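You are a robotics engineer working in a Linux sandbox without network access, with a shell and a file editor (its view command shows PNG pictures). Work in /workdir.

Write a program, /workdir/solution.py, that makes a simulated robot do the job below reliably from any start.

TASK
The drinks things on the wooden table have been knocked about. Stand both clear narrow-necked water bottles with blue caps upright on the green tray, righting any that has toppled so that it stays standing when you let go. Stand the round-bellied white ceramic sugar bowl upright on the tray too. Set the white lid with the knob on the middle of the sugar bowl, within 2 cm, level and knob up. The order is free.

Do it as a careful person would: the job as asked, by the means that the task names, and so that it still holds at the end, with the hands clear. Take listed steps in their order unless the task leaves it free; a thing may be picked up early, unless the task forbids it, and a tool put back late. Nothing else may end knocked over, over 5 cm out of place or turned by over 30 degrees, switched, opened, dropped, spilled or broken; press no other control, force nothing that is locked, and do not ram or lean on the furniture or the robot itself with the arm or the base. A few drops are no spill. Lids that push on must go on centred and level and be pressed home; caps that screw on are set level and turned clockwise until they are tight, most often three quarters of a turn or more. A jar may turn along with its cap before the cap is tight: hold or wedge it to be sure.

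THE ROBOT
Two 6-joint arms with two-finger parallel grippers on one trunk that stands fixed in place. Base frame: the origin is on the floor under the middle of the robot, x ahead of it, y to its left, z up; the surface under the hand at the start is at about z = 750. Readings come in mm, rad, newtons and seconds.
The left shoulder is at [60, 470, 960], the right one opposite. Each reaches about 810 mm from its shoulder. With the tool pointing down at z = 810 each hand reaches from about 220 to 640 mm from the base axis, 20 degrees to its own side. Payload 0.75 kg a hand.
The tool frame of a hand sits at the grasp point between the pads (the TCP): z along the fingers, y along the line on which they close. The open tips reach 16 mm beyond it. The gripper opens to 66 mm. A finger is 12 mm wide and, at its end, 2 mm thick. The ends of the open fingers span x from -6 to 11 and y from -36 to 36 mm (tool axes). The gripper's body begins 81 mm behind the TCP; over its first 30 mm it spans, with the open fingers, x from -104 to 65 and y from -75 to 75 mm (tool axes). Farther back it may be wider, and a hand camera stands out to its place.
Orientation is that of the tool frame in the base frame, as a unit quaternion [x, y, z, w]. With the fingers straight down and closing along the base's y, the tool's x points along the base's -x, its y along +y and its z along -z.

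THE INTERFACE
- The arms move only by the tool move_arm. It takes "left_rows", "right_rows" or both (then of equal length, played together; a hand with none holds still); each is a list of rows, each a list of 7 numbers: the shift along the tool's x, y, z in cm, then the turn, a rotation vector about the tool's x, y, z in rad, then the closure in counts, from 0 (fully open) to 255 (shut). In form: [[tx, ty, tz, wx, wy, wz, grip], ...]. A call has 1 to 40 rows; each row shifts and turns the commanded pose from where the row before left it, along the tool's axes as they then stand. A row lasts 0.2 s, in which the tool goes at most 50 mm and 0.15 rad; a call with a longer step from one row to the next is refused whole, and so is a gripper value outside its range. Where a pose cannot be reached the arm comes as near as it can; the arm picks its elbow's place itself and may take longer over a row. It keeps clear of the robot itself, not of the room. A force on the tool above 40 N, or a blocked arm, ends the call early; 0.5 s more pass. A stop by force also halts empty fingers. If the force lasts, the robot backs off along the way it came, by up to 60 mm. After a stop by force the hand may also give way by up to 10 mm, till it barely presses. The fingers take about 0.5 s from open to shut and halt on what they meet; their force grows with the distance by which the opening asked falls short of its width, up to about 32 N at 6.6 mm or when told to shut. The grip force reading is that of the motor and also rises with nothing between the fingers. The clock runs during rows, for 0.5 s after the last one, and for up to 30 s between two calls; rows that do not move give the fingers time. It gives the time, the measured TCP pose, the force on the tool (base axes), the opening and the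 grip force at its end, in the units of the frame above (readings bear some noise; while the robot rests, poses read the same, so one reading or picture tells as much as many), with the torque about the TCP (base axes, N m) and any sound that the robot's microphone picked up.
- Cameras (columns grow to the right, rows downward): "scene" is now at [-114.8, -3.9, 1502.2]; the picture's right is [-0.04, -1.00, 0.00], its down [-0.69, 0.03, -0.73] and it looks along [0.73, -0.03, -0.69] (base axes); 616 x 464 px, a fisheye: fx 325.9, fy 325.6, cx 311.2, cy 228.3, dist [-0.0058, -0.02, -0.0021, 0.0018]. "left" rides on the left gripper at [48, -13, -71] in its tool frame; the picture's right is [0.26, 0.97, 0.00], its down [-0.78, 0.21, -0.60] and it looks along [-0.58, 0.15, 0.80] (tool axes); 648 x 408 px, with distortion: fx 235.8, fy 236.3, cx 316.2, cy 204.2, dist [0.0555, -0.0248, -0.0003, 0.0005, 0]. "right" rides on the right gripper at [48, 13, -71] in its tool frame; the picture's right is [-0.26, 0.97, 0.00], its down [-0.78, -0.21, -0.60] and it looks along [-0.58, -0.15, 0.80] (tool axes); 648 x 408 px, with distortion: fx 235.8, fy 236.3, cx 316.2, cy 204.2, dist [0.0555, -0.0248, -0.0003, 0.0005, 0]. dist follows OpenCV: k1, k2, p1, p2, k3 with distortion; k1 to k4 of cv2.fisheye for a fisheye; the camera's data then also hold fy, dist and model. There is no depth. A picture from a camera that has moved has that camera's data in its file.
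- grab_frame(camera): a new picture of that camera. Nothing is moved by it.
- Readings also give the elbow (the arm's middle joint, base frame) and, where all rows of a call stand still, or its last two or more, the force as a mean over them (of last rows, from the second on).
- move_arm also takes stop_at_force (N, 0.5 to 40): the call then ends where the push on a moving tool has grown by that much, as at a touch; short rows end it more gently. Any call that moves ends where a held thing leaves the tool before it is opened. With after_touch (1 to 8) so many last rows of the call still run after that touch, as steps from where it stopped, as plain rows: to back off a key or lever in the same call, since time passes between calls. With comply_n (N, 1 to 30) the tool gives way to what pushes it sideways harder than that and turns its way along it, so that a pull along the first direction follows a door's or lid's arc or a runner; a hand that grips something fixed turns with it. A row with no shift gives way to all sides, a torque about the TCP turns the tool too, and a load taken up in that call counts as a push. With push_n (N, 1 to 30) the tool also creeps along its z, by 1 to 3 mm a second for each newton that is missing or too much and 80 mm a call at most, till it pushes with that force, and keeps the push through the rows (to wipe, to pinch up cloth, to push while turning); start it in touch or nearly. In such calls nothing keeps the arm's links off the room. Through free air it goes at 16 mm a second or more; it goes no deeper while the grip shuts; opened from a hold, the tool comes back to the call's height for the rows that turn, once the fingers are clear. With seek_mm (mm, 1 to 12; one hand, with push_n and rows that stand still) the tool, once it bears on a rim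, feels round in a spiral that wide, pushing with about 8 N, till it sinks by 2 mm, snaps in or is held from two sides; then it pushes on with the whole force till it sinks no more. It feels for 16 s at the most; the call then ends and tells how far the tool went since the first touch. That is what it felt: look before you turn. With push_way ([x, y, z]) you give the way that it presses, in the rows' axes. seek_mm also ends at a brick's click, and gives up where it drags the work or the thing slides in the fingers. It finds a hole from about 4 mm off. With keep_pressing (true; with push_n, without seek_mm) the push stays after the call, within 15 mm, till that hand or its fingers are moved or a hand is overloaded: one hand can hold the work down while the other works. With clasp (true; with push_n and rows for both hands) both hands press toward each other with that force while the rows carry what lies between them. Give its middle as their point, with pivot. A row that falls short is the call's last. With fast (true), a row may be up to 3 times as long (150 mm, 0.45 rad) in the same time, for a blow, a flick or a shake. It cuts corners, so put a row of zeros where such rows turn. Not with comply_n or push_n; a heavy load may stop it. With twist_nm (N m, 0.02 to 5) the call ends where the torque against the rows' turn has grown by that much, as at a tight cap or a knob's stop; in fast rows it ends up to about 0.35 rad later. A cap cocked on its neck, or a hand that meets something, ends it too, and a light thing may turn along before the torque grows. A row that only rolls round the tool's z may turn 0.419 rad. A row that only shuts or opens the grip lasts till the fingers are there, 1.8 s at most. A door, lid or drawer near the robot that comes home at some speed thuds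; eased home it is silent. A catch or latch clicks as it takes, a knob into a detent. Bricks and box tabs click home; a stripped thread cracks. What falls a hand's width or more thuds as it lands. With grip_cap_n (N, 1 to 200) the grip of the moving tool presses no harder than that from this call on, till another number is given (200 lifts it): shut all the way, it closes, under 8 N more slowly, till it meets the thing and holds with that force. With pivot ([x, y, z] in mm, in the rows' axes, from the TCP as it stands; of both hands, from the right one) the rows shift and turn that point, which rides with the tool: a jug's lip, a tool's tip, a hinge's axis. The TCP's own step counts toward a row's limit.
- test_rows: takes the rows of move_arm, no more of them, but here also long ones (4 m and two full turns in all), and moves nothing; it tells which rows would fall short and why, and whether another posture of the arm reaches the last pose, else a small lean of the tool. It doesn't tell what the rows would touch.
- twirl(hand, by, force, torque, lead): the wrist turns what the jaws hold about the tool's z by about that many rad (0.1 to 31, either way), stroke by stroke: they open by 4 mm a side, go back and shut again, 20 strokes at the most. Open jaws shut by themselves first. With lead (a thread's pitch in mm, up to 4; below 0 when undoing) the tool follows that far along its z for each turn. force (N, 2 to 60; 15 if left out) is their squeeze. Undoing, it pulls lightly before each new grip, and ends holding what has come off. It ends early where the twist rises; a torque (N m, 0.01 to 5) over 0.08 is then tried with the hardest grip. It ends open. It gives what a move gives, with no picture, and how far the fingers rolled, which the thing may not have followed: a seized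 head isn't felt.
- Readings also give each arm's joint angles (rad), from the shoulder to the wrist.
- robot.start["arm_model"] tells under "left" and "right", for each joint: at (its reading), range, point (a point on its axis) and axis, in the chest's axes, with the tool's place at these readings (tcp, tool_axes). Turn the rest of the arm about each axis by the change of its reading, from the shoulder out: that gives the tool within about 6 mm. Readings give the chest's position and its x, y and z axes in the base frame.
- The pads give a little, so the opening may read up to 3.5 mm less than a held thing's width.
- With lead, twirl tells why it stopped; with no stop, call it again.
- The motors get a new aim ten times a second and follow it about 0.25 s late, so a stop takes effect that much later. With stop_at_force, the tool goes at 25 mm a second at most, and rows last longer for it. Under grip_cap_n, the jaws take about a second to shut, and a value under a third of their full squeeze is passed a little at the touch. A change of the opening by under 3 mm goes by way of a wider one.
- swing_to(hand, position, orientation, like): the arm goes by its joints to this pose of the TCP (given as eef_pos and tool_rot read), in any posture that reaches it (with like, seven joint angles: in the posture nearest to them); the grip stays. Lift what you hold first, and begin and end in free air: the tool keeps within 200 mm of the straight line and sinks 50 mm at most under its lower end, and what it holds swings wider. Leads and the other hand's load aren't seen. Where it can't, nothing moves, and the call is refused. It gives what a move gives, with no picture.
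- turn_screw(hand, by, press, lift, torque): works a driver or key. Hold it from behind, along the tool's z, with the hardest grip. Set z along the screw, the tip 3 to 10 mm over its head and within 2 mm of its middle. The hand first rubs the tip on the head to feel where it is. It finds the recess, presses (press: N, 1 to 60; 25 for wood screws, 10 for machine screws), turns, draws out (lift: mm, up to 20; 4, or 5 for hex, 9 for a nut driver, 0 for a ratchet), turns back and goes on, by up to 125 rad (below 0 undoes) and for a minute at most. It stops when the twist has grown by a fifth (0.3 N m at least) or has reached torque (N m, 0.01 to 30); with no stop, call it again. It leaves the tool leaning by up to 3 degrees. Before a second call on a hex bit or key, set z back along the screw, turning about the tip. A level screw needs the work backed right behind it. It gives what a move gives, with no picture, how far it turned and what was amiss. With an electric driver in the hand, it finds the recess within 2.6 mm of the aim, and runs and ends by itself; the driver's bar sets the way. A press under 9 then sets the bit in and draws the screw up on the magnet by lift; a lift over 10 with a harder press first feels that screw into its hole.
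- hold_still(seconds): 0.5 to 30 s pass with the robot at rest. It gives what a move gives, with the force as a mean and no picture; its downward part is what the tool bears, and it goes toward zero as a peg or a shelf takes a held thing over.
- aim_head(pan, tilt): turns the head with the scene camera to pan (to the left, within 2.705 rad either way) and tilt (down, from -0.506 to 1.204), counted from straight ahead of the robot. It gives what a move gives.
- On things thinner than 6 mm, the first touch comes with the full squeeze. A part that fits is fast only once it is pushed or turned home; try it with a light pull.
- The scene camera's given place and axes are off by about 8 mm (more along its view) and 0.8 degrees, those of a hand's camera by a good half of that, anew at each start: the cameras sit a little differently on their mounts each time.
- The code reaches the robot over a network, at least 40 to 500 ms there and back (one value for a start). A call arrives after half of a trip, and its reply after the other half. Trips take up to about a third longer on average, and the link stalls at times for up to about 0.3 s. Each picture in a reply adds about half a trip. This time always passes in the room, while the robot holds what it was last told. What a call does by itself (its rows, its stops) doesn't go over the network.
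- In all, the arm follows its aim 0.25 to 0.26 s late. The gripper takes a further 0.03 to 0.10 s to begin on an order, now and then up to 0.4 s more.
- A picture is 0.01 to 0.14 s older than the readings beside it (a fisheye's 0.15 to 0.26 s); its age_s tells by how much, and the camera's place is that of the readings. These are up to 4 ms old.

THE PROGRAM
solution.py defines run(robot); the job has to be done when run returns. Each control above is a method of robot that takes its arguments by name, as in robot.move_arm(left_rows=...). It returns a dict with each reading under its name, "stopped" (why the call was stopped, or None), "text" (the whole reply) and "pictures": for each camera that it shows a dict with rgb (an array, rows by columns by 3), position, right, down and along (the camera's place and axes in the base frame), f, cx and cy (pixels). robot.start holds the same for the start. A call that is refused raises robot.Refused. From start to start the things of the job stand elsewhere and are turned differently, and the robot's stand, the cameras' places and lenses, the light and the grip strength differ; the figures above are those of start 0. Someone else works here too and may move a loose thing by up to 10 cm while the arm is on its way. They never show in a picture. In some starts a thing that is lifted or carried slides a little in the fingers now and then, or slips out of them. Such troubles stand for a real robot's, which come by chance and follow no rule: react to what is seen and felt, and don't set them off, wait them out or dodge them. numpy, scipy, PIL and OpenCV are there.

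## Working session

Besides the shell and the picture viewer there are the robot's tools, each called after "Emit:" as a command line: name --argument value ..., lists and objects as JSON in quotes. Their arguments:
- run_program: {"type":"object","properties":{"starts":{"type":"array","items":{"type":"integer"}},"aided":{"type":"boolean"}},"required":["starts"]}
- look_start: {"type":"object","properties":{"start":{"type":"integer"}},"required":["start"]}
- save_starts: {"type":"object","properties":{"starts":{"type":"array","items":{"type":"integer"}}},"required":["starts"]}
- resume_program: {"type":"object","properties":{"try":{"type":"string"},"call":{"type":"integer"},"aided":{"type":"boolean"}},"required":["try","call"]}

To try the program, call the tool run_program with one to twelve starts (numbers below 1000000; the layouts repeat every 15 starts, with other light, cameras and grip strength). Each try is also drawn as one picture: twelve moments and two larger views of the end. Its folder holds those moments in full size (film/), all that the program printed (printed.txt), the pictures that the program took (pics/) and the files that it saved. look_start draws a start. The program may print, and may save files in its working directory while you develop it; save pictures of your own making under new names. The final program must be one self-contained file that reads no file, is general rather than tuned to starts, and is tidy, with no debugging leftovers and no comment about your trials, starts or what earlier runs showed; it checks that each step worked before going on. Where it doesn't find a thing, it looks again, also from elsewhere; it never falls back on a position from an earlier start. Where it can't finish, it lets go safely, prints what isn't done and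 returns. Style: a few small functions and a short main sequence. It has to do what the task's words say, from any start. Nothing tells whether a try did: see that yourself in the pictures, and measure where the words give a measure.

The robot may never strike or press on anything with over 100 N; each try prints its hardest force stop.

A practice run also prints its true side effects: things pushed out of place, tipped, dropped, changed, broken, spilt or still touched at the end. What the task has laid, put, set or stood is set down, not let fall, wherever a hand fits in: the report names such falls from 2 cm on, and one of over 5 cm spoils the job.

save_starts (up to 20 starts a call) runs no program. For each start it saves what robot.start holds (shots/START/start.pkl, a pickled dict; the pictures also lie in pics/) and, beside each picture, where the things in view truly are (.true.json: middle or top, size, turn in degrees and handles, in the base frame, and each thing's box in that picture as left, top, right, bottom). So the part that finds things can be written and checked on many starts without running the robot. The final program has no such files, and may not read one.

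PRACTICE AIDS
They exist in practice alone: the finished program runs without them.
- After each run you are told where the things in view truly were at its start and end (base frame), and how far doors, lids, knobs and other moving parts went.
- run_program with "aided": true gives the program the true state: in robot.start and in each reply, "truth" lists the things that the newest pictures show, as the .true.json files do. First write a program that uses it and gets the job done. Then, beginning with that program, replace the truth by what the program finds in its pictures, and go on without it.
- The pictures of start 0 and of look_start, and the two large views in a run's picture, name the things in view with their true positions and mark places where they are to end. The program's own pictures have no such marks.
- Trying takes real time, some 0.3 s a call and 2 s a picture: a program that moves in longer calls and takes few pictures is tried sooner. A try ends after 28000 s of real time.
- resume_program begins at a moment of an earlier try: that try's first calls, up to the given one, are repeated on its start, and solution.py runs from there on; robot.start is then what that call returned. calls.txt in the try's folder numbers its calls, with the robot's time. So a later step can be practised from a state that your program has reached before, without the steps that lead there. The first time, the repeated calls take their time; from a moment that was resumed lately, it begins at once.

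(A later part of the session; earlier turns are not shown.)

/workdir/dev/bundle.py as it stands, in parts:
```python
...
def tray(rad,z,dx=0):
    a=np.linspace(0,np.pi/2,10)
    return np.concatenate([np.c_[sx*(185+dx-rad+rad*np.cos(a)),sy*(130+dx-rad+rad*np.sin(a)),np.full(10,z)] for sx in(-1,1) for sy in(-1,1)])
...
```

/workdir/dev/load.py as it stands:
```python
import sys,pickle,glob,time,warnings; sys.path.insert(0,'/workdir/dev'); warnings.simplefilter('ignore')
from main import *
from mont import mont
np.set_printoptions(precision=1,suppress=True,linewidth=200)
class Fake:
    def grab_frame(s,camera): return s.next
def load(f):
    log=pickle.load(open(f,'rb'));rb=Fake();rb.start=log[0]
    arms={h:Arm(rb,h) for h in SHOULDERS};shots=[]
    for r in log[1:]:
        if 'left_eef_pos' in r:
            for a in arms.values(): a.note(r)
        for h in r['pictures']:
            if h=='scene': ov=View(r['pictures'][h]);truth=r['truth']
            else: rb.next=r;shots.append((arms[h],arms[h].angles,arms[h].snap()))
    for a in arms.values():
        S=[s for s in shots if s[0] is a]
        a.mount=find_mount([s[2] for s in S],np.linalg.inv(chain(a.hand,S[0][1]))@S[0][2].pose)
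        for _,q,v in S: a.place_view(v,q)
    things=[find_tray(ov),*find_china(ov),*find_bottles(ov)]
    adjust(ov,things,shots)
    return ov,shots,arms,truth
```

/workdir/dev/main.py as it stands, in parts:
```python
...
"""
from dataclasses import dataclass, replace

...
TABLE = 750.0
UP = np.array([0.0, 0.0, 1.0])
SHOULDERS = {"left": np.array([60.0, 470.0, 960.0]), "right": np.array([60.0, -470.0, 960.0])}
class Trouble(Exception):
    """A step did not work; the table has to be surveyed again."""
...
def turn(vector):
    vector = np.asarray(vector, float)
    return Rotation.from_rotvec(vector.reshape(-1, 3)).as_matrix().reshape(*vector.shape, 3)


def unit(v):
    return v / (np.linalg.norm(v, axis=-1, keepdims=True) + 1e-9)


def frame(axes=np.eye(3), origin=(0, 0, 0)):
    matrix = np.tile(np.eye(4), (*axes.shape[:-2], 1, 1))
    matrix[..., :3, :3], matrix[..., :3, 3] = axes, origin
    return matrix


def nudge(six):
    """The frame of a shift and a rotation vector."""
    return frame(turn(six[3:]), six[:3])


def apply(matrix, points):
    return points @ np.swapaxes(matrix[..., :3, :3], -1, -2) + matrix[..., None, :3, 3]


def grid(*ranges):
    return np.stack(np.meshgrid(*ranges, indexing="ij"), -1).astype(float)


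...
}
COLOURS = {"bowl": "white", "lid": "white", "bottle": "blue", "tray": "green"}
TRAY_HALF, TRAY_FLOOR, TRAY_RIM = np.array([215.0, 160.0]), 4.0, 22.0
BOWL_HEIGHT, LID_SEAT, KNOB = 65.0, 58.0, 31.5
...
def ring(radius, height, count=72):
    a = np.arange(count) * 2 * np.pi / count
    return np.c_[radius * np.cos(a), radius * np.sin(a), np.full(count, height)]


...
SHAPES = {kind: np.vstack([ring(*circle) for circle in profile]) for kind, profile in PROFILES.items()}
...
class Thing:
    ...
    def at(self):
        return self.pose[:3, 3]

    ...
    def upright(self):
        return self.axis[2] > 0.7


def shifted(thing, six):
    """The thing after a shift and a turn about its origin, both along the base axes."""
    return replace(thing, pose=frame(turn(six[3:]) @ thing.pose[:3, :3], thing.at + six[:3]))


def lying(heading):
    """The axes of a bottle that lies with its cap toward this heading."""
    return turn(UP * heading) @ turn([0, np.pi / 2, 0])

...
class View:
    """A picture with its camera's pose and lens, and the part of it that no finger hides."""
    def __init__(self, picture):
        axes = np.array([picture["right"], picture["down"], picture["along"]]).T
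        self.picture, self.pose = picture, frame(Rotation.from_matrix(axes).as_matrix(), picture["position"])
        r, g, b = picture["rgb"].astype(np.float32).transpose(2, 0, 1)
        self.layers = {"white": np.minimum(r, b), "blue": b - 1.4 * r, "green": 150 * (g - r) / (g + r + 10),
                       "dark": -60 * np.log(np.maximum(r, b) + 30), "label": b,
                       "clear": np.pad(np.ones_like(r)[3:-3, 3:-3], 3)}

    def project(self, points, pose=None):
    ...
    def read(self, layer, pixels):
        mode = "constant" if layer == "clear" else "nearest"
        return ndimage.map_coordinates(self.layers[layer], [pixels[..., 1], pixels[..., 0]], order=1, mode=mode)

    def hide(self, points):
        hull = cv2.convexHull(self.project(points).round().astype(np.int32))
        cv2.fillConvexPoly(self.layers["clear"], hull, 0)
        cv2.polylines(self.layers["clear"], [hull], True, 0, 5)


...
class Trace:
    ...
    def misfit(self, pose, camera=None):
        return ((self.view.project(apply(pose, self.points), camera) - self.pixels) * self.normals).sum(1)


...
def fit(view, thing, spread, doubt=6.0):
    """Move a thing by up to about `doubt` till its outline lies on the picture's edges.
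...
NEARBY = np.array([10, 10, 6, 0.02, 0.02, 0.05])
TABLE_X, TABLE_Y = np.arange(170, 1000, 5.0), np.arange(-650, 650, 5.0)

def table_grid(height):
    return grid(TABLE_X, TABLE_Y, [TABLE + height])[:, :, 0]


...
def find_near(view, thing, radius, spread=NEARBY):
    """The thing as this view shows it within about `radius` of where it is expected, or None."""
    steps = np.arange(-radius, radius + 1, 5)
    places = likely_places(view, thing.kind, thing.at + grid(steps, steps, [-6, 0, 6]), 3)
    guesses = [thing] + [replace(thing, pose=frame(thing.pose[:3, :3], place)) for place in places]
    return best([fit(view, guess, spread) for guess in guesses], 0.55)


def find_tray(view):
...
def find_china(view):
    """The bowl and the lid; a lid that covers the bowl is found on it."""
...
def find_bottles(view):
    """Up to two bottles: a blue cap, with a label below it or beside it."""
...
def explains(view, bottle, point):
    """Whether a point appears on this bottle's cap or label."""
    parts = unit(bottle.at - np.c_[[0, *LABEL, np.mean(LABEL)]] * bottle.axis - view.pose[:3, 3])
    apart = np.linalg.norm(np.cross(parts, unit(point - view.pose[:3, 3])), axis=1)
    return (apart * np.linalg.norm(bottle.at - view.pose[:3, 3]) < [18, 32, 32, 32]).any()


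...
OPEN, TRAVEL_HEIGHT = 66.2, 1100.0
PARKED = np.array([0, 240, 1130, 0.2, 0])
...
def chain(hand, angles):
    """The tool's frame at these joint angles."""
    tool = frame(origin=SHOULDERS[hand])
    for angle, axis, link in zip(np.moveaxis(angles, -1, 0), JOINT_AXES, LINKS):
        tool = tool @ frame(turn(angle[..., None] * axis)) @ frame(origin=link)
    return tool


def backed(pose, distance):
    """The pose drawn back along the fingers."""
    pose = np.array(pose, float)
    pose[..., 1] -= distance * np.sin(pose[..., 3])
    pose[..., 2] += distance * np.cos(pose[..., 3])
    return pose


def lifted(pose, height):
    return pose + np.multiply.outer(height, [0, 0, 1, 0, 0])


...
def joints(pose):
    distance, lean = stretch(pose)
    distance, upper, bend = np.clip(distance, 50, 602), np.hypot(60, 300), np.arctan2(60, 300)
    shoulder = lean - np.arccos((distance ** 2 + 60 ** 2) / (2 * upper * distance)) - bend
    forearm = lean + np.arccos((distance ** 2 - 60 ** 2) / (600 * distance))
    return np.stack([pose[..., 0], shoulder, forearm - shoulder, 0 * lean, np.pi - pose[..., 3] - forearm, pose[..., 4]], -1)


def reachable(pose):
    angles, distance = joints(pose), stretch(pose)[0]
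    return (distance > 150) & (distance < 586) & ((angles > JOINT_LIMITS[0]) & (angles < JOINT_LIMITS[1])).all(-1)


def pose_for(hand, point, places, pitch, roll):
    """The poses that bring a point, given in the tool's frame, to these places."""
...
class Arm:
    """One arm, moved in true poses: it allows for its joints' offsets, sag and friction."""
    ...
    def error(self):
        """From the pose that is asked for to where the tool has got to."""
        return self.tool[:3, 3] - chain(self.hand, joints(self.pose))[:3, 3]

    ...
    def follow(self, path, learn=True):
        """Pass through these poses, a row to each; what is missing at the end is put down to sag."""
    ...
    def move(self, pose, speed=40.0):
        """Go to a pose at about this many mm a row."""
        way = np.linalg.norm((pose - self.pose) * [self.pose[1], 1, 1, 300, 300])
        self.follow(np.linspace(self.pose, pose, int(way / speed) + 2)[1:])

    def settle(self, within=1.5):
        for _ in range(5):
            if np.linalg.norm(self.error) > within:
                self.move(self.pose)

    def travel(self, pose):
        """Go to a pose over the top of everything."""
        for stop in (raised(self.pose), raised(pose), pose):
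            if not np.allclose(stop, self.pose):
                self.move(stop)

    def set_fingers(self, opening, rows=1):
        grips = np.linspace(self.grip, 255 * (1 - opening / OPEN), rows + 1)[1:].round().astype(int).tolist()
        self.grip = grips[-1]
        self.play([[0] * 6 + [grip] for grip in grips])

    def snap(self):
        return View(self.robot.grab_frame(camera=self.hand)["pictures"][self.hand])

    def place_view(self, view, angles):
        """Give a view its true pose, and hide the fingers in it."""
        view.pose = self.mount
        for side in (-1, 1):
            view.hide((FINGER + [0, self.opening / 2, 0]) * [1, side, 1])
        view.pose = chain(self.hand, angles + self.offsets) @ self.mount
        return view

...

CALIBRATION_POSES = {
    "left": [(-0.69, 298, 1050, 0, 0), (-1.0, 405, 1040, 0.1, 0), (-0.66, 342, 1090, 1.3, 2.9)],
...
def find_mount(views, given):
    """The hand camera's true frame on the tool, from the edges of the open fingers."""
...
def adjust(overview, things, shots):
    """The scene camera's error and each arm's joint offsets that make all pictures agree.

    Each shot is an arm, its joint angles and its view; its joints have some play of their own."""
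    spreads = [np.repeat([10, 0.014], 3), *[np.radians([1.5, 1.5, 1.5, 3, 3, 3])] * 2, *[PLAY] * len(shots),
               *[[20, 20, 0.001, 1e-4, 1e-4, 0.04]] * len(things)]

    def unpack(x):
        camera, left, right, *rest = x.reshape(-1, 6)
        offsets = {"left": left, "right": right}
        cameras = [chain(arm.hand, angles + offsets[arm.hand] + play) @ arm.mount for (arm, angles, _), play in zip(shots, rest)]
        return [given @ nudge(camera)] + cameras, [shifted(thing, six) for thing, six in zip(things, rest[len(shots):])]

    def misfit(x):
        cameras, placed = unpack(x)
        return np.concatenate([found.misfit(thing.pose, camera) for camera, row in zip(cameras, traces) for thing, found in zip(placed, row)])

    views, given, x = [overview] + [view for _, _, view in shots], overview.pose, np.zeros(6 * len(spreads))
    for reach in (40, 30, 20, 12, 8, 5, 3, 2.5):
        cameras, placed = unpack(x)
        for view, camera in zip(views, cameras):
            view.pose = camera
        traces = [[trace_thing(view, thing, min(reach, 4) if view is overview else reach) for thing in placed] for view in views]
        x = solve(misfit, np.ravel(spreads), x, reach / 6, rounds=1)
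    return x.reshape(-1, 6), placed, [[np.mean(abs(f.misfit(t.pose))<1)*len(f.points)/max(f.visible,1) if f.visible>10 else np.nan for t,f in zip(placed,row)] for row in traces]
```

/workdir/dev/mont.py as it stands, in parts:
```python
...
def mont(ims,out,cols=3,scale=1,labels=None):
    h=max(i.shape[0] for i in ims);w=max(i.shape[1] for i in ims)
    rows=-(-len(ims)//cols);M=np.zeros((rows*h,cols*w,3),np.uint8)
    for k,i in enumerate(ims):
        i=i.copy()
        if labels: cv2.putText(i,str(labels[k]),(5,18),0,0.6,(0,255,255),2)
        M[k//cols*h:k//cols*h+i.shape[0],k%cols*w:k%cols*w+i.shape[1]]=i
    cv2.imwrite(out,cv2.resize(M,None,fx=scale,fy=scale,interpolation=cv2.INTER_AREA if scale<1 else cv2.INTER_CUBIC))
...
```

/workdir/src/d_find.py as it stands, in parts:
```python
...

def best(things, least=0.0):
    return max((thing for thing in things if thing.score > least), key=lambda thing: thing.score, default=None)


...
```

View /workdir/v/a.png

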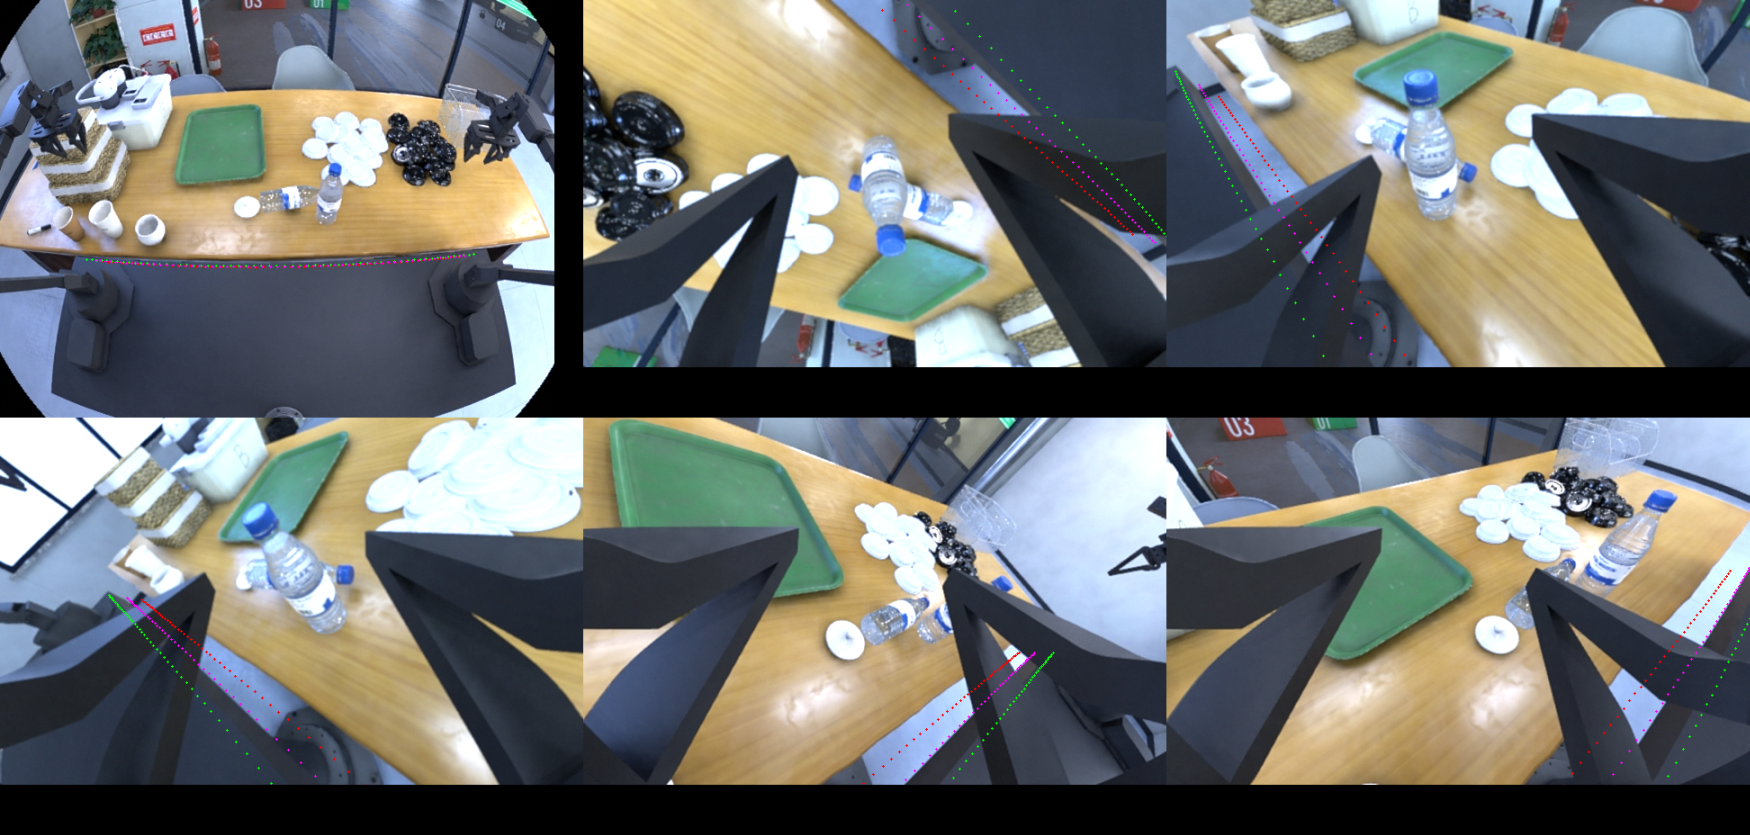

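```bash
cd /workdir && python - <<'E'
s=open('src/b_things.py').read()
s=s.replace('''COLOURS = {''','''BODIES = {
    "bowl": [(28, 0), (39, 16), (44.5, 33), (39, 65)],
    "lid": [(32, 0), (39, 8), (10, 36)],
    "bottle": [(32, -209.5), (32, -175), (32, -140), (32, -105), (32, -75), (24, -45), (16, -20), (16, 6.5)],
}
COLOURS = {''')
s=s.replace('''        return self.axis[2] > 0.7
''','''        return self.axis[2] > 0.7

    @property
    def body(self):
        """Rings of points on its surface, from the foot up."""
        return apply(self.pose, np.array([ring(*circle, 16) for circle in BODIES[self.kind]]))

    def within(self, outer):
        """The thing, given in this frame, in the frame outside it."""
        return replace(self, pose=outer @ self.pose)
''')
open('src/b_things.py','w').write(s)

s=open('src/c_vision.py').read()
s=s.replace('''"label": b,
''','''"label": b, "wood": (r - b) / (r + b + 20),
''')
open('src/c_vision.py','w').write(s)

s=open('src/f_calibrate.py').read()
s=s.replace('CALIBRATION_POSES','VIEWPOINTS')
a=s.index('    return x.reshape(-1, 6), placed')
s=s[:a]+'''    print("calib", np.degrees(x.reshape(-1, 6)[1:3]).round(1).tolist(), [round(np.mean(np.concatenate([abs(f.misfit(t.pose)) < 1 for t, f in zip(placed, row)])), 2) for row in traces])  #DBG
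    return x.reshape(-1, 6)[:3]


class Head:
    def __init__(self, robot):
        self.robot, self.error = robot, np.zeros(6)

    def look(self, pan=0.0):
        self.robot.aim_head(pan=pan, tilt=0.95)
        view = View(self.robot.grab_frame(camera="scene")["pictures"]["scene"])
        view.pose = view.pose @ nudge(self.error)
        return view


def calibrate(head, arms):
    overview, shots = head.look(), []
    things = [thing for thing in (find_tray(overview), *find_china(overview), *find_bottles(overview)) if thing]
    for arm in arms:
        views = []
        for pose in VIEWPOINTS[arm.hand]:
            arm.travel(np.array(pose))
            views.append((arm.angles, arm.snap()))
        arm.mount = find_mount([view for _, view in views], np.linalg.inv(chain(arm.hand, arm.angles)) @ views[-1][1].pose)
        shots += [(arm, angles, arm.place_view(view, angles)) for angles, view in views]
        arm.travel(PARKED)
    head.error, arms[0].offsets, arms[1].offsets = adjust(overview, things, shots)


'''
open('src/f_calibrate.py','w').write(s)
E
cat > src/g_scene.py <<'E'
# ---------------------------------------------------------------- the table

DECK, CLUTTER, MARGIN = 45.0, 120.0, 10.0


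def cells(points):
    """The cells of the table's grid under these points."""
    i = np.clip(np.round((points[..., 0] - TABLE_X[0]) / 5).astype(int), 0, len(TABLE_X) - 1)
    return i, np.clip(np.round((points[..., 1] - TABLE_Y[0]) / 5).astype(int), 0, len(TABLE_Y) - 1)


def hull_mask(i, j):
    mask = np.zeros((len(TABLE_X), len(TABLE_Y)), np.uint8)
    return cv2.fillConvexPoly(mask, cv2.convexHull(np.c_[j.ravel(), i.ravel()].astype(np.int32)), 1) > 0


class Scene:
    """What is where on the table."""

    def __init__(self, view):
        self.view, self.tray, self.bowl, self.lid, self.bottles = view, None, None, None, []
        self.add(view)

    def add(self, view):
        """Take from a view what is not known yet."""
        self.tray = self.tray or find_tray(view)
        bowl, lid = find_china(view)
        self.bowl, self.lid = self.bowl or bowl, self.lid or lid
        for bottle in find_bottles(view):
            if len(self.bottles) < 2 and not any(explains(view, known, bottle.at) for known in self.bottles):
                self.bottles.append(bottle)

    @property
    def things(self):
        return [thing for thing in (self.bowl, self.lid, *self.bottles) if thing]

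    @property
    def missing(self):
        return [name for name, thing in zip(("tray", "bowl", "lid", "second bottle"), (self.tray, self.bowl, self.lid, self.bottles[1:])) if not thing]

    def inset(self, places):
        """How far inside the tray's outer edge these places lie."""
        return (TRAY_HALF - abs((places - self.tray.at) @ self.tray.pose[:3, :2])).min(-1)

    def on_tray(self, thing):
        return thing.upright and self.inset(thing.at) > 55

    @cached_property
    def ground(self):
        """The height over the table of all but the things of the job; what is neither wood nor tray is clutter."""
        view, places = View(self.view.picture), table_grid(0)
        view.pose = self.view.pose
        for thing in self.things:
            view.hide(thing.body.reshape(-1, 3))
        view.hide(apply(self.tray.pose, SHAPES["tray"]))
        pixels = view.project(places)
        seen = ndimage.binary_erosion(view.read("clear", pixels) > 0.99, border_value=1)
        wood = seen & (view.read("wood", pixels) > 0.03)
        table = hull_mask(*np.nonzero(ndimage.binary_opening(wood, iterations=2))) & (places[..., 0] > 195)
        clutter = ndimage.binary_opening(seen & ~wood & ndimage.binary_erosion(table, iterations=2), iterations=2)
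        heights = np.where(ndimage.binary_dilation(clutter), CLUTTER, np.where(table, 0, DECK))
        inset = self.inset(places)
        return np.where(inset > 30, TRAY_FLOOR, np.where(inset > 0, TRAY_RIM, heights))

    def heights(self, without):
        """The height of all but one thing, widened by a margin."""
        heights = self.ground
        for body in (thing.body for thing in self.things if thing is not without):
            for piece in zip(body, body[1:]):
                heights = np.maximum(heights, hull_mask(*cells(np.array(piece))) * (np.array(piece)[..., 2].max() - TABLE))
        return ndimage.maximum_filter(heights, footprint=np.hypot(*grid(range(-2, 3), range(-2, 3)).T) <= MARGIN / 5 + 0.3)


def survey(head, arms):
    """Look the table over, and look again from elsewhere while something is missing."""
    scene = Scene(head.look())
    for arm in arms[::-1]:
        for pose in VIEWPOINTS[arm.hand]:
            if scene.missing:
                print("  missing", scene.missing)  #DBG
                arm.travel(np.array(pose))
                scene.add(arm.look())
        arm.travel(PARKED)
    print("survey", *[f"{t.kind}{t.at.round().astype(int).tolist()}{t.score:.2f}" for t in [scene.tray] + scene.things if t])  #DBG
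    return scene


E
cat > src/h_plan.py <<'E'
# ---------------------------------------------------------------- planning

STANDOFF, CLEARANCE = 90.0, 14.0
HAND = np.vstack([grid([-1, 10], [-34, 34], [16]).reshape(-1, 3), grid([-15, 27], [-62, 62], [-55]).reshape(-1, 3),
                  grid(np.linspace(-104, 65, 5), np.linspace(-75, 75, 5), [-81, -120]).reshape(-1, 3),
                  grid([-50, 0, 50], [-50, 0, 50], [-165, -210, -250]).reshape(-1, 3)])


@dataclass
class Pinch:
    """How a kind of thing is held."""
    height: float  # of the pinched part over the thing's origin
    point: tuple  # where that part lies in the tool's frame
    opening: float  # of the fingers on the way in and out
    widths: tuple  # between which the fingers halt on it
    pitches: tuple  # to be tried in this order


PINCHES = {
    "bowl": Pinch(BOWL_HEIGHT - 11, (4, 0, 6), 36, (1, 14), (0.52, 0.7, 0.9)),
    "lid": Pinch(KNOB, (4, 0, 9), 50, (8, 26), (0.49, 0.3, 0.7)),
    "bottle": Pinch(-1.5, (4, 0, 2), OPEN, (20, 36), (1.05, 1.3, 1.55, 0.8, 0, 0.25, 0.5)),
}
WALL_RADIUS, WALL_LEAN = 37.0, 0.25


@dataclass
class Grasp:
    arm: Arm
    pitch: float
    side: int  # which of the bowl's walls is pinched; 0 for other things

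    def pose(self, thing):
        pinch, (x, y, _) = PINCHES[thing.kind], thing.at - SHOULDERS[self.arm.hand]
        axis = thing.axis @ turn(UP * np.arctan2(y, x)) @ turn([0, np.pi - self.pitch, 0])
        roll = np.arctan2(-axis[1], -axis[0]) + np.arcsin(self.side * WALL_LEAN / (np.hypot(*axis[:2]) + 1e-9))
        roll = np.clip(roll, -2.9, 2.9)
        axis = axis @ turn(UP * roll)
        origin = pinch.point - pinch.height * axis - self.side * WALL_RADIUS * unit([0, 1, 0] - axis[1] * axis)
        return pose_for(self.arm.hand, origin, thing.at, self.pitch, roll)

    def held(self, thing):
        """The thing in the tool's frame."""
        return thing.within(np.linalg.inv(chain(self.arm.hand, joints(self.pose(thing)))))


def depth(hand, poses, points, heights):
    """How far the deepest of these tool points lies under the heights, in each pose."""
    points = apply(chain(hand, joints(poses)), points)
    return (heights[cells(points)] + TABLE - points[..., 2]).max(-1)


def accessible(hand, poses, heights):
    """Whether the open hand gets into these poses and out again."""
    way = np.array([backed(poses, distance) for distance in np.linspace(0, STANDOFF, 4)])
    return (reachable(way) & (depth(hand, way, HAND, heights) < -3)).all(0)


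def upright_poses(hand, held, places):
    """The poses in which a held thing stands upright on these places."""
    x, y, z = held.axis
    foot = held.at + held.axis * BODIES[held.kind][0][1]
    return pose_for(hand, foot, places, np.arccos(-z), np.arctan2(y, -x))


def best_place(arm, held, places, worth, heights):
    """Of these places the one of the most worth where the hand can stand its thing, or None."""
    poses = upright_poses(arm.hand, held, places)
    good = accessible(arm.hand, poses, heights) & (depth(arm.hand, poses, held.body.reshape(-1, 3), heights) < 1)
    return places[good][worth[good].argmax()] if good.any() else None


def distances(places, point):
    return np.linalg.norm((places - point)[..., :2], axis=-1)


def tray_places(scene, thing, hand):
    """Places on the tray and their worth: apart from other things, from the rim and from the other arm's corner."""
    places = table_grid(TRAY_FLOOR)[::2, ::2]
    places = places[scene.inset(places) > 70]
    others = [other for other in scene.things if other is not thing]
    taken = [other.at for other in others]
    if any(other.kind == "bottle" and not scene.on_tray(other) for other in others):
        taken.append(places[distances(places, SHOULDERS["right" if hand == "left" else "left"]).argmin()])
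    room = np.min([np.minimum(distances(places, point), 150) for point in taken], 0)
    return places, room + np.minimum(scene.inset(places), 90) - 0.3 * distances(places, SHOULDERS[hand])


def relay_places(scene, thing, hand, heights):
    """Free places on the table within the other arm's reach, and their worth."""
    places, room = table_grid(0)[::2, ::2], 5 * ndimage.distance_transform_edt(heights == 0)[::2, ::2]
    reach = distances(places, SHOULDERS["right" if hand == "left" else "left"])
    good = (room > 40) & (reach > 300) & (reach < 700)
    return places[good], (np.minimum(room, 75) - 0.1 * reach - 0.1 * distances(places, thing.at))[good]


def plan(scene, arms, thing):
    """A grasp and the place to take the thing to: its goal, or else a place for the other arm to go on from."""
    heights, sides = scene.heights(without=thing), (1, -1) if thing.kind == "bowl" else (0,)
    grasps = [Grasp(arm, pitch, side) for arm in arms for pitch in PINCHES[thing.kind].pitches for side in sides
              if pitch > 0 or not thing.upright]
    grasps = [grasp for grasp in grasps if accessible(grasp.arm.hand, grasp.pose(thing), heights)
              and (thing.kind != "bottle" or -0.1 < -grasp.held(thing).axis[2] < 0.72)]
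    for grasp in grasps:
        if thing.kind == "lid":
            seat = scene.bowl.at + UP * LID_SEAT
            if accessible(grasp.arm.hand, upright_poses(grasp.arm.hand, grasp.held(thing), seat + UP * 10), heights):
                return grasp, seat
        elif (place := best_place(grasp.arm, grasp.held(thing), *tray_places(scene, thing, grasp.arm.hand), heights)) is not None:
            return grasp, place
    for grasp in grasps if len({grasp.arm for grasp in grasps}) == 1 else []:
        if (place := best_place(grasp.arm, grasp.held(thing), *relay_places(scene, thing, grasp.arm.hand, heights), heights)) is not None:
            return grasp, place
    return None


def low_path(arm, held, goal, heights):
    """The way to the goal, by one detour at most, that keeps the held thing nearest to the table."""
    start, body = arm.pose, held.body.reshape(-1, 3)
    detours = grid(np.linspace(-0.3, 1.3, 5), np.linspace(-150, 150, 7), np.linspace(-150, 150, 7), [0.5, 1]).reshape(-1, 4)
    vias = start + np.where(np.arange(5) < 3, detours[:, :1], detours[:, 3:]) * (goal - start)
    vias[:, :2] += detours[:, 1:3] / [start[1], 1]
    paths = np.concatenate([np.linspace(start, vias, 21, axis=1)[:, :-1], np.linspace(vias, goal, 21, axis=1)], 1)
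    paths = lifted(paths, depth(arm.hand, paths, np.vstack([body, HAND]), 0 * heights))
    middles = apply(chain(arm.hand, joints(paths)), body.mean(0, keepdims=True))[:, :, 0]
    gone = np.cumsum(np.linalg.norm(np.diff(middles, axis=1, prepend=middles[:, :1]), axis=2), 1)
    extra = np.where(gone > 15, depth(arm.hand, paths, np.vstack([body, HAND]), heights), 0)
    extra = ndimage.maximum_filter1d(extra, 5, axis=1)
    paths = lifted(paths, extra + CLEARANCE)
    cost = extra.mean(1) + 0.3 * extra.max(1) + 0.02 * gone[:, -1] + 1000 * (~reachable(paths)).mean(1)
    print("  path: lift", extra[cost.argmin()].max().round(), "length", gone[cost.argmin(), -1].round(), "cost", cost.min().round())  #DBG
    return paths[cost.argmin()]


E
cat > src/i_handle.py <<'E'
# ---------------------------------------------------------------- handling

def sight(arm, thing, radius):
    found = find_near(arm.look(), thing, radius)
    print("  see", thing.kind, found and ((found.at - thing.at).round(1), round(found.score, 2)), "err", arm.error.round(1))  #DBG
    if found is None:
        raise Trouble(f"the {thing.kind} is not where it was")
    return found


def pick(grasp, thing):
    """Home in on a thing by the hand's camera and take it; returns it in the tool's frame."""
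    arm = grasp.arm
    arm.set_fingers(PINCHES[thing.kind].opening)
    arm.travel(backed(grasp.pose(thing), STANDOFF))
    for distance, radius in ((STANDOFF, 25), (40, 10), (0, 5)):
        arm.move(backed(grasp.pose(thing), distance), speed=15)
        arm.settle()
        thing = sight(arm, thing, radius)
    arm.move(grasp.pose(thing))
    arm.settle()
    arm.set_fingers(0)
    print("  gripped", arm.opening, "err", arm.error.round(1))  #DBG
    check_hold(arm, thing)
    return grasp.held(thing)


def check_hold(arm, thing):
    least, most = PINCHES[thing.kind].widths
    if not least < arm.opening < most:
        raise Trouble(f"the {thing.kind} is not in the {arm.hand} hand")


def carry(arm, held, goal, heights):
    path = low_path(arm, held, goal, heights)
    arm.move(path[0], speed=10)
    arm.settle(within=4)
    for piece in np.array_split(path[1:], 5):
        check_hold(arm, held)
        arm.follow(piece)
        print("    carry", arm.opening, arm.error.round(1))  #DBG
    check_hold(arm, held)


def set_down(arm, pose, beyond=30):
    """Lower the hand to a pose, and on till what it holds bears on something."""
    arm.move(lifted(pose, 8), speed=8)
    arm.settle()
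    for height in range(4, -beyond, -4):
        arm.follow(lifted(pose, height)[None], learn=False)
        print("    down", height, arm.error.round(1))  #DBG
        if arm.error[2] > 9:
            arm.follow(lifted(arm.pose, 5)[None], learn=False)
            return


def let_go(arm, opening):
    arm.set_fingers(max(arm.opening - 2, 0))
    arm.set_fingers(arm.opening + 12, rows=3)
    arm.set_fingers(opening)
    arm.pose = lifted(arm.pose, arm.error[2])
    arm.move(backed(arm.pose, STANDOFF), speed=12)


def aim_lid(arm, held, scene, heights):
    """Bring the lid beside the bowl, where the camera sees both; returns the pose that seats it."""
    seat = upright_poses(arm.hand, held, scene.bowl.at + UP * LID_SEAT)
    beside = seat + [np.sign(arm.pose[0] - seat[0]) * 95 / seat[1], -20, 0, 0, 0]
    carry(arm, held, beside, heights)
    arm.move(lifted(beside, 25), speed=15)
    arm.settle(within=3)
    view = arm.look()
    lid = fit(view, held.within(arm.tool), [3, 3, 3, 0.08, 0.08, 0])
    view.hide(lid.body.reshape(-1, 3))
    bowl = find_near(view, scene.bowl, 25)
    print("  lid in hand", (lid.at - held.within(arm.tool).at).round(1), lid.axis.round(3), round(lid.score, 2), "bowl", bowl and (bowl.at.round(1), round(bowl.score, 2)))  #DBG
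    if bowl is None:
        raise Trouble("the bowl is not where it was")
    seat = upright_poses(arm.hand, lid.within(np.linalg.inv(arm.tool)), bowl.at + UP * LID_SEAT)
    arm.move(lifted(seat, 22), speed=15)
    return seat


def move_thing(scene, thing, grasp, place):
    arm, heights = grasp.arm, scene.heights(without=thing)
    print(f"move {thing.kind} {arm.hand} pitch {grasp.pitch} side {grasp.side} to {place.round()}")  #DBG
    held = pick(grasp, thing)
    if thing.kind == "lid" and place[2] > TABLE + TRAY_RIM:
        pose = aim_lid(arm, held, scene, heights)
    else:
        pose = upright_poses(arm.hand, held, place)
        carry(arm, held, pose, heights)
    set_down(arm, pose)
    arm.look()  #DBG
    let_go(arm, PINCHES[thing.kind].opening)
    arm.look()  #DBG


def withdraw(arm):
    """Put down whatever the hand still holds, and park."""
    if arm.grip == 255:
        if arm.opening > 1:
            set_down(arm, lifted(arm.pose, -8), beyond=160)
        let_go(arm, min(arm.opening + 30, OPEN))
    arm.travel(PARKED)
    arm.set_fingers(OPEN)


E
cat > src/j_main.py <<'E'
# ---------------------------------------------------------------- the job

ROUNDS = 7


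def undone(scene):
    """The things that are not in their places yet, in the order to take them in."""
    things = [scene.bowl] if scene.bowl and not scene.on_tray(scene.bowl) else []
    if scene.bowl and scene.lid and distances(scene.lid.at, scene.bowl.at) > 20:
        things.append(scene.lid)
    return things + sorted((bottle for bottle in scene.bottles if not scene.on_tray(bottle)), key=lambda bottle: not bottle.upright)


def work(scene, arms):
    """Move the first thing that can be moved."""
    for thing in undone(scene):
        if (thing is not scene.lid or scene.on_tray(scene.bowl)) and (found := plan(scene, arms, thing)):
            return move_thing(scene, thing, *found)
    raise Trouble("nothing can be moved")


def run(robot):
    head, arms = Head(robot), [Arm(robot, "left"), Arm(robot, "right")]
    for arm in arms:
        arm.travel(PARKED)
    calibrate(head, arms)
    for _ in range(ROUNDS):
        scene = survey(head, arms)
        if not undone(scene):
            return
        try:
            work(scene, arms)
        except Trouble as trouble:
            print("Trouble:", trouble)
        for arm in arms:
            withdraw(arm)
E
sed -i 's/^from dataclasses import dataclass, replace/from dataclasses import dataclass, replace\nfrom functools import cached_property/' src/a_head.py
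sed -i 's/np.arange(170, 1000, 5.0)/np.arange(100, 1000, 5.0)/' src/d_find.py
cat > dev/hook.py <<'E'


_run = run
def run(robot):
    import pickle, traceback
    np.set_printoptions(precision=1, suppress=True, linewidth=200)
    log = [robot.start]
    class Rec:
        start = robot.start; Refused = robot.Refused
        def __getattr__(s, name):
            def call(**kw):
                r = getattr(robot, name)(**kw); r['call'] = (name, kw); log.append(r); return r
            return call
    views = []
    init = View.__init__
    def spy(s, picture): init(s, picture); views.append(s)
    View.__init__ = spy
    try: _run(Rec())
    except Exception: traceback.print_exc()
    finally:
        V = [(v.picture, v.pose, v.layers['clear'] > .5) for v in views]
        pickle.dump((log, V), open('log.pkl', 'wb'))
E
cat > dev/mk.sh <<'E'
#!/bin/bash
cd /workdir; cat src/[a-z]_*.py > dev/main.py
if [ "$1" = final ]; then grep -v '#DBG' dev/main.py > solution.py; else cat dev/main.py dev/hook.py > solution.py; fi
E
dev/mk.sh; cat > dev/t_plan.py <<'E'
from load import *
ims=[]
for f in sorted(glob.glob('runs/005*/log.pkl')):
    if 'start4' in f or 'start12' in f: continue
    ov,shots,arms,truth=load(f);t0=time.time()
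    sc=Scene(ov)
    for _,_,v in shots[4:]+shots[:4]:
        if sc.missing: sc.add(v)
    A=list(arms.values());print(f,sc.missing,[b.at for b in sc.bottles])
    im=cv2.applyColorMap(np.clip(sc.heights(None)*2,0,255).astype(np.uint8),cv2.COLORMAP_JET);im=cv2.resize(im,None,fx=2,fy=2,interpolation=0)
    for k in range(6):
        U=undone(sc)
        if not U: break
        for t in U:
            p=plan(sc,A,t) if t is not sc.lid or sc.on_tray(sc.bowl) else None
            if p: break
        else: print('stuck');break
        g,place=p;g.arm.pose=g.pose(t);held=g.held(t);goal=upright_poses(g.arm.hand,held,place)
        print('  ',t.kind,g.arm.hand,g.pitch,g.side,place,end='')
        path=low_path(g.arm,held,goal,sc.heights(t))
        for i,j in zip(*cells(chain(g.arm.hand,joints(path))[:,:3,3])): cv2.circle(im,(2*int(j),2*int(i)),2,(255,255,255),-1)
        t.pose=held.within(chain(g.arm.hand,joints(goal))).pose
    ims.append(im[::-1,::-1]);print(time.time()-t0)
mont(ims,'v/a.png',3,1)
E
python dev/t_plan.py
```

```text
calib [[-1.5, -1.0, 1.5, 3.2, -1.5, -2.3], [-0.3, 0.2, -0.1, 1.9, 0.6, 0.9]] [np.float64(1.0), np.float64(1.0), np.float64(0.95), np.float64(0.93), np.float64(0.99), np.float64(0.95), np.float64(0.88), np.float64(0.93), np.float64(0.96)]
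runs/005_start1/log.pkl [] [array([ 276.9, -173.2,  959.5]), array([ 339.9, -149.8,  782. ])]
   bowl left 0.52 1 [510. 350. 754.]  path: lift 22.0 length 244.0 cost 19.0
   bottle left 1.05 0 [580. 210. 754.]  path: lift 64.0 length 564.0 cost 49.0
   bottle right 0.25 0 [500.  90. 754.]  path: lift 22.0 length 327.0 cost 19.0
stuck
2.97318434715271
calib [[-1.3, -0.1, 0.4, 0.9, -2.8, 1.1], [0.1, 0.8, -0.3, -2.1, 1.6, -0.1]] [np.float64(0.99), np.float64(1.0), np.float64(0.94), np.float64(0.98), np.float64(0.98), np.float64(1.0), np.float64(0.89), np.float64(0.97), np.float64(0.95)]
runs/005_start10/log.pkl [] [array([ 317.2, -191.3,  959.5]), array([ 347.8, -156. ,  782. ])]
   bowl left 0.52 1 [550. 220. 754.]  path: lift 22.0 length 285.0 cost 19.0
   lid left 0.3 0 [550. 220. 812.]  path: lift 69.0 length 337.0 cost 45.0
   bottle left 1.05 0 [700. 200. 754.]  path: lift 64.0 length 555.0 cost 50.0
   bottle right 0.25 0 [600.  80. 754.]  path: lift 22.0 length 340.0 cost 19.0
3.0995750427246094
calib [[0.4, -0.9, 1.4, -1.7, -0.6, -1.1], [0.3, -0.0, 0.4, 0.1, -0.4, -0.1]] [np.float64(1.0), np.float64(1.0), np.float64(0.96), np.float64(1.0), np.float64(1.0), np.float64(0.96), np.float64(0.92), np.float64(0.89), np.float64(0.92)]
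runs/005_start11/log.pkl [] [array([ 363.3, -136.8,  959.5]), array([ 432.4, -148.1,  782. ])]
   bowl left 0.52 -1 [580. 270. 754.]  path: lift 22.0 length 309.0 cost 19.0
   lid left 0.49 0 [580. 270. 812.]  path: lift 69.0 length 456.0 cost 45.0
   bottle left 1.05 0 [730. 290. 754.]  path: lift 64.0 length 580.0 cost 50.0
stuck
3.9934229850769043
calib [[0.6, -0.9, 1.8, -3.0, -1.6, 1.0], [-0.6, -0.0, 0.2, 1.3, 0.8, -2.0]] [np.float64(0.96), np.float64(1.0), np.float64(0.99), np.float64(0.99), np.float64(0.96), np.float64(0.97), np.float64(0.97), np.float64(0.97), np.float64(0.97)]
runs/005_start3/log.pkl [] [array([ 237.8, -333.1,  959.5]), array([ 340.1, -202.8,  782. ])]
   bowl left 0.52 1 [540. 200. 754.]  path: lift 22.0 length 287.0 cost 19.0
   lid left 0.49 0 [540. 200. 812.]  path: lift 69.0 length 334.0 cost 45.0
   bottle right 0.8 0 [290.  90. 750.]  path: lift 45.0 length 440.0 cost 46.0
   bottle left 1.05 0 [690. 240. 754.]  path: lift 22.0 length 505.0 cost 24.0
   bottle right 0.25 0 [560.  50. 754.]  path: lift 22.0 length 345.0 cost 18.0
3.262343645095825
calib [[0.5, -1.5, 1.9, -1.9, -1.1, -3.1], [0.0, 0.4, -0.7, 0.8, 1.5, -0.7]] [np.float64(0.97), np.float64(0.99), np.float64(0.97), np.float64(0.92), np.float64(0.98), np.float64(0.95), np.float64(0.9), np.float64(0.95), np.float64(0.92)]
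runs/005_start6/log.pkl [] [array([ 226.5, -195.8,  959.5]), array([ 339.9, -150.1,  782. ])]
   bowl left 0.52 1 [520. 200. 754.]  path: lift 22.0 length 235.0 cost 20.0
   lid left 0.49 0 [520. 200. 812.]  path: lift 69.0 length 357.0 cost 45.0
   bottle left 1.05 0 [670. 200. 754.]  path: lift 64.0 length 615.0 cost 49.0
   bottle right 0.25 0 [500.  50. 754.]  path: lift 22.0 length 323.0 cost 19.0
2.7693917751312256
calib [[0.5, -1.2, 1.3, -1.0, -1.1, -1.7], [0.9, 0.9, -0.8, -1.8, -0.5, 2.1]] [np.float64(0.94), np.float64(0.99), np.float64(0.96), np.float64(0.98), np.float64(0.99), np.float64(1.0), np.float64(0.99), np.float64(0.91), np.float64(0.94)]
runs/005_start9/log.pkl [] [array([273.5, -38.8, 959.5]), array([345.2, -98.8, 782. ])]
   bottle left 1.05 0 [540. 280. 754.]  path: lift 64.0 length 582.0 cost 51.0
   bottle right 0.25 0 [560. 130. 754.]  path: lift 22.0 length 341.0 cost 48.0
stuck
2.347679853439331
```

View /workdir/v/a.png

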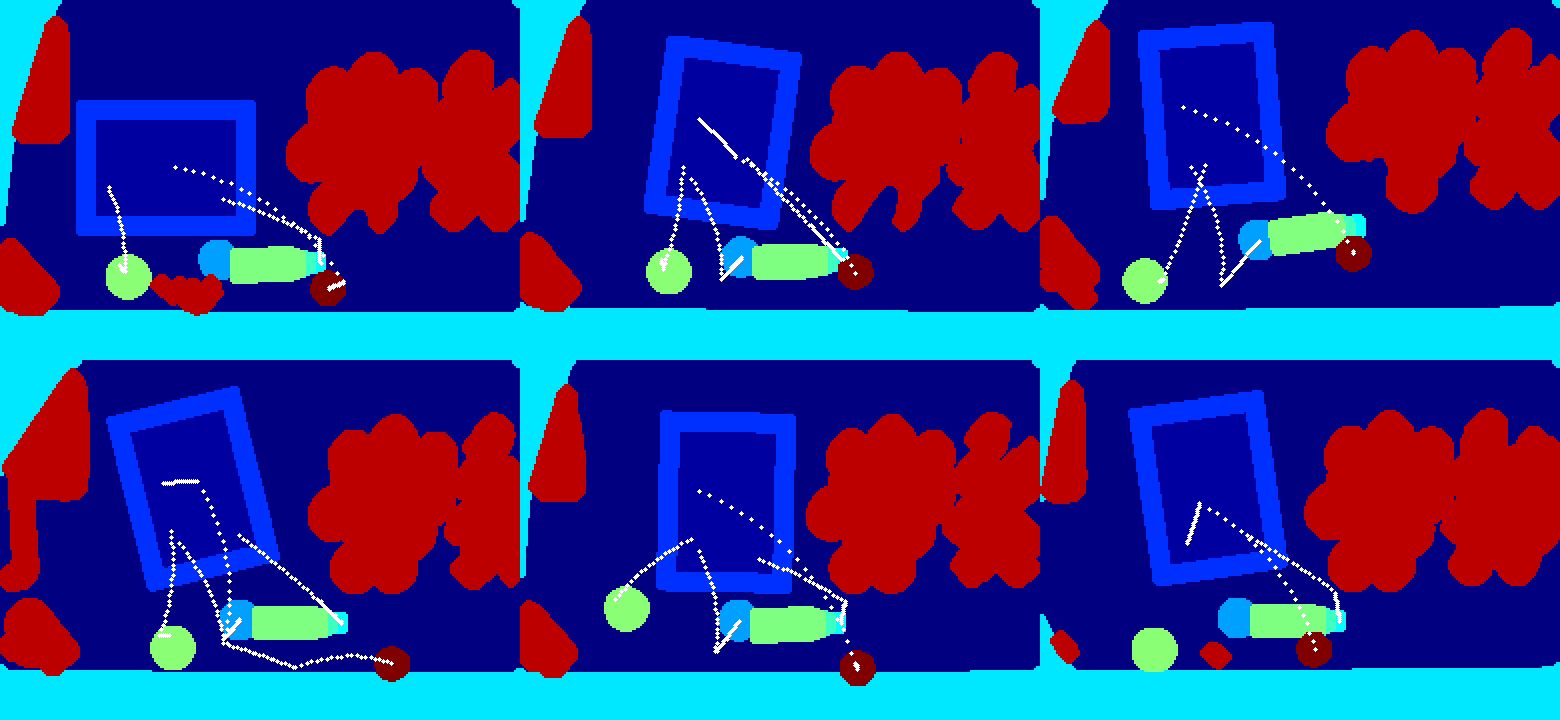

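```bash
cd /workdir && python - <<'E'
s=open('src/g_scene.py').read()
s=s.replace('DECK, CLUTTER, MARGIN = 45.0, 120.0, 10.0','DECK, MARGIN = 45.0, 10.0\nCLUTTER = (120.0, 55.0)  # its height is not known: keep above the first if there is a way, else above the second')
a=s.index('    @cached_property');b=s.index('        for body in (thing.body')
s=s[:a]+'''    def heights(self, without, clutter_height):
        """The height over the table of all but one thing, widened by a margin.

        What is neither wood, tray nor a thing of the job is clutter."""
        view, places = View(self.view.picture), table_grid(0)
        view.pose = self.view.pose
        for points in [thing.body.reshape(-1, 3) for thing in self.things] + [apply(self.tray.pose, SHAPES["tray"])]:
            view.hide(points)
        table = hull_mask(*np.nonzero(bare_wood(view))) & (places[..., 0] > 195)
        seen = ndimage.binary_erosion(table & (view.read("clear", view.project(places)) > 0.99))
        clutter = ndimage.binary_opening(seen & ~bare_wood(view) & ~self.wood, iterations=2)
        heights = np.where(ndimage.binary_dilation(clutter), clutter_height, np.where(table, 0, DECK))
        heights = np.where(self.inset(places) > 30, TRAY_FLOOR, np.where(self.inset(places) > 0, TRAY_RIM, heights))
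'''+s[b:]
s=s.replace('''    def __init__(self, view):
        self.view, self.tray, self.bowl, self.lid, self.bottles = view, None, None, None, []''','''    def __init__(self, view, wood):
        self.view, self.wood = view, wood
        self.tray, self.bowl, self.lid, self.bottles = None, None, None, []''')
s=s.replace('Scene(head.look())','Scene(head.look(), head.wood)')
open('src/g_scene.py','w').write(s)

s=open('src/d_find.py').read()
s=s.replace('''def best(''','''def bare_wood(view):
    """The cells of the table's grid where this view shows wood."""
    pixels = view.project(table_grid(0))
    return ndimage.binary_opening(view.read("wood", pixels) * view.read("clear", pixels) > 0.06)


def best(''')
open('src/d_find.py','w').write(s)

s=open('src/f_calibrate.py').read()
s=s.replace('''overview, things, shots)


''','''overview, things, shots)
    head.wood = np.any([bare_wood(view) for _, _, view in shots], 0)


''')
s=s.replace('self.robot, self.error = robot, np.zeros(6)','self.robot, self.error = robot, np.zeros(6)\n        self.wood = None  # where the hands saw bare wood; the head may see glare there')
s=s.replace('[round(np.mean(np.concatenate([abs(f.misfit(t.pose)) < 1 for t, f in zip(placed, row)])), 2) for row in traces]','[int(100 * np.mean(np.concatenate([abs(f.misfit(t.pose)) < 1 for t, f in zip(placed, row)]))) for row in traces]')
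open('src/f_calibrate.py','w').write(s)

s=open('src/h_plan.py').read()
s=s.replace('''def plan(scene, arms, thing):''','''def plan(scene, arms, thing, heights):''')
s=s.replace('''    heights, sides = scene.heights(without=thing), (1, -1) if thing.kind == "bowl" else (0,)''','''    sides = (1, -1) if thing.kind == "bowl" else (0,)''')
s=s.replace('''    gone = np.cumsum(np.linalg.norm(np.diff(middles, axis=1, prepend=middles[:, :1]), axis=2), 1)
    extra = np.where(gone > 15,''','''    steps = np.linalg.norm(np.diff(middles, axis=1, prepend=middles[:, :1]), axis=2)
    extra = np.where(steps.cumsum(1) > 15,''')
s=s.replace('cost = extra.mean(1) + 0.3 * extra.max(1) + 0.02 * gone[:, -1] + 1000','cost = ((extra + 15) * steps).sum(1) / 300 + extra.max(1) + 1000')
s=s.replace('gone[cost.argmin(), -1].round()','steps[cost.argmin()].sum().round()')
open('src/h_plan.py','w').write(s)

s=open('src/i_handle.py').read()
s=s.replace('''def move_thing(scene, thing, grasp, place):
    arm, heights = grasp.arm, scene.heights(without=thing)''','''def move_thing(scene, thing, heights, grasp, place):
    arm = grasp.arm''')
open('src/i_handle.py','w').write(s)
s=open('src/j_main.py').read()
s=s.replace('''        if (thing is not scene.lid or scene.on_tray(scene.bowl)) and (found := plan(scene, arms, thing)):
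            return move_thing(scene, thing, *found)''','''        for heights in (scene.heights(thing, clutter) for clutter in CLUTTER):
            if (thing is not scene.lid or scene.on_tray(scene.bowl)) and (found := plan(scene, arms, thing, heights)):
                return move_thing(scene, thing, heights, *found)''')
open('src/j_main.py','w').write(s)

s=open('dev/t_plan.py').read()
s=s.replace('Scene(ov)','Scene(ov,np.any([bare_wood(v) for _,_,v in shots],0))').replace('sc.heights(None)','sc.heights(None,120)')
s=s.replace('''        for t in U:
            p=plan(sc,A,t) if''','''        for t,c in [(t,c) for t in U for c in CLUTTER]:
            p=plan(sc,A,t,sc.heights(t,c)) if''').replace('sc.heights(t))','sc.heights(t,c))').replace("t.kind,g.arm","t.kind,c,g.arm")
open('dev/t_plan.py','w').write(s)
E
sed -i '/cached_property/d' src/a_head.py; dev/mk.sh; python dev/t_plan.py | grep -v calib
```

```text
runs/005_start1/log.pkl [] [array([ 276.9, -173.2,  959.5]), array([ 339.9, -149.8,  782. ])]
   bowl 120.0 left 0.52 1 [510. 350. 754.]  path: lift 22.0 length 207.0 cost 42.0
   lid 120.0 left 0.49 0 [510. 350. 812.]  path: lift 69.0 length 306.0 cost 120.0
   bottle 120.0 left 1.05 0 [580. 210. 754.]  path: lift 64.0 length 525.0 cost 137.0
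stuck
3.0194294452667236
runs/005_start10/log.pkl [] [array([ 317.2, -191.3,  959.5]), array([ 347.8, -156. ,  782. ])]
   bowl 120.0 left 0.52 1 [550. 220. 754.]  path: lift 22.0 length 239.0 cost 44.0
   lid 120.0 left 0.3 0 [550. 220. 812.]  path: lift 69.0 length 247.0 cost 112.0
   bottle 120.0 left 1.05 0 [700. 200. 754.]  path: lift 64.0 length 552.0 cost 138.0
stuck
2.9692718982696533
runs/005_start11/log.pkl [] [array([ 363.3, -136.8,  959.5]), array([ 432.4, -148.1,  782. ])]
   bowl 120.0 left 0.52 -1 [580. 270. 754.]  path: lift 22.0 length 307.0 cost 49.0
   lid 120.0 left 0.49 0 [580. 270. 812.]  path: lift 69.0 length 275.0 cost 112.0
   bottle 120.0 left 1.05 0 [730. 290. 754.]  path: lift 64.0 length 616.0 cost 144.0
stuck
4.189216375350952
runs/005_start3/log.pkl [] [array([ 237.8, -333.1,  959.5]), array([ 340.1, -202.8,  782. ])]
   bowl 120.0 left 0.52 1 [540. 200. 754.]  path: lift 22.0 length 266.0 cost 46.0
   lid 120.0 left 0.49 0 [540. 200. 812.]  path: lift 69.0 length 248.0 cost 110.0
   bottle 120.0 right 0.8 0 [370. 160. 750.]  path: lift 45.0 length 613.0 cost 128.0
   bottle 120.0 left 1.05 0 [690. 240. 754.]  path: lift 22.0 length 408.0 cost 58.0
   bottle 55.0 right 0 0 [560.  50. 754.]  path: lift 22.0 length 315.0 cost 48.0
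3.685854911804199
runs/005_start6/log.pkl [] [array([ 226.5, -195.8,  959.5]), array([ 339.9, -150.1,  782. ])]
   bowl 120.0 left 0.52 1 [520. 200. 754.]  path: lift 22.0 length 234.0 cost 46.0
   lid 120.0 left 0.49 0 [520. 200. 812.]  path: lift 69.0 length 211.0 cost 109.0
   bottle 120.0 left 1.05 0 [670. 200. 754.]  path: lift 64.0 length 615.0 cost 151.0
   bottle 55.0 right 0 0 [500.  50. 754.]  path: lift 22.0 length 268.0 cost 43.0
3.246574640274048
runs/005_start9/log.pkl [] [array([273.5, -38.8, 959.5]), array([345.2, -98.8, 782. ])]
   bottle 120.0 left 1.05 0 [540. 280. 754.]  path: lift 64.0 length 468.0 cost 139.0
   bottle 55.0 right 0 0 [560. 130. 754.]  path: lift 22.0 length 295.0 cost 46.0
stuck
3.110513925552368
```

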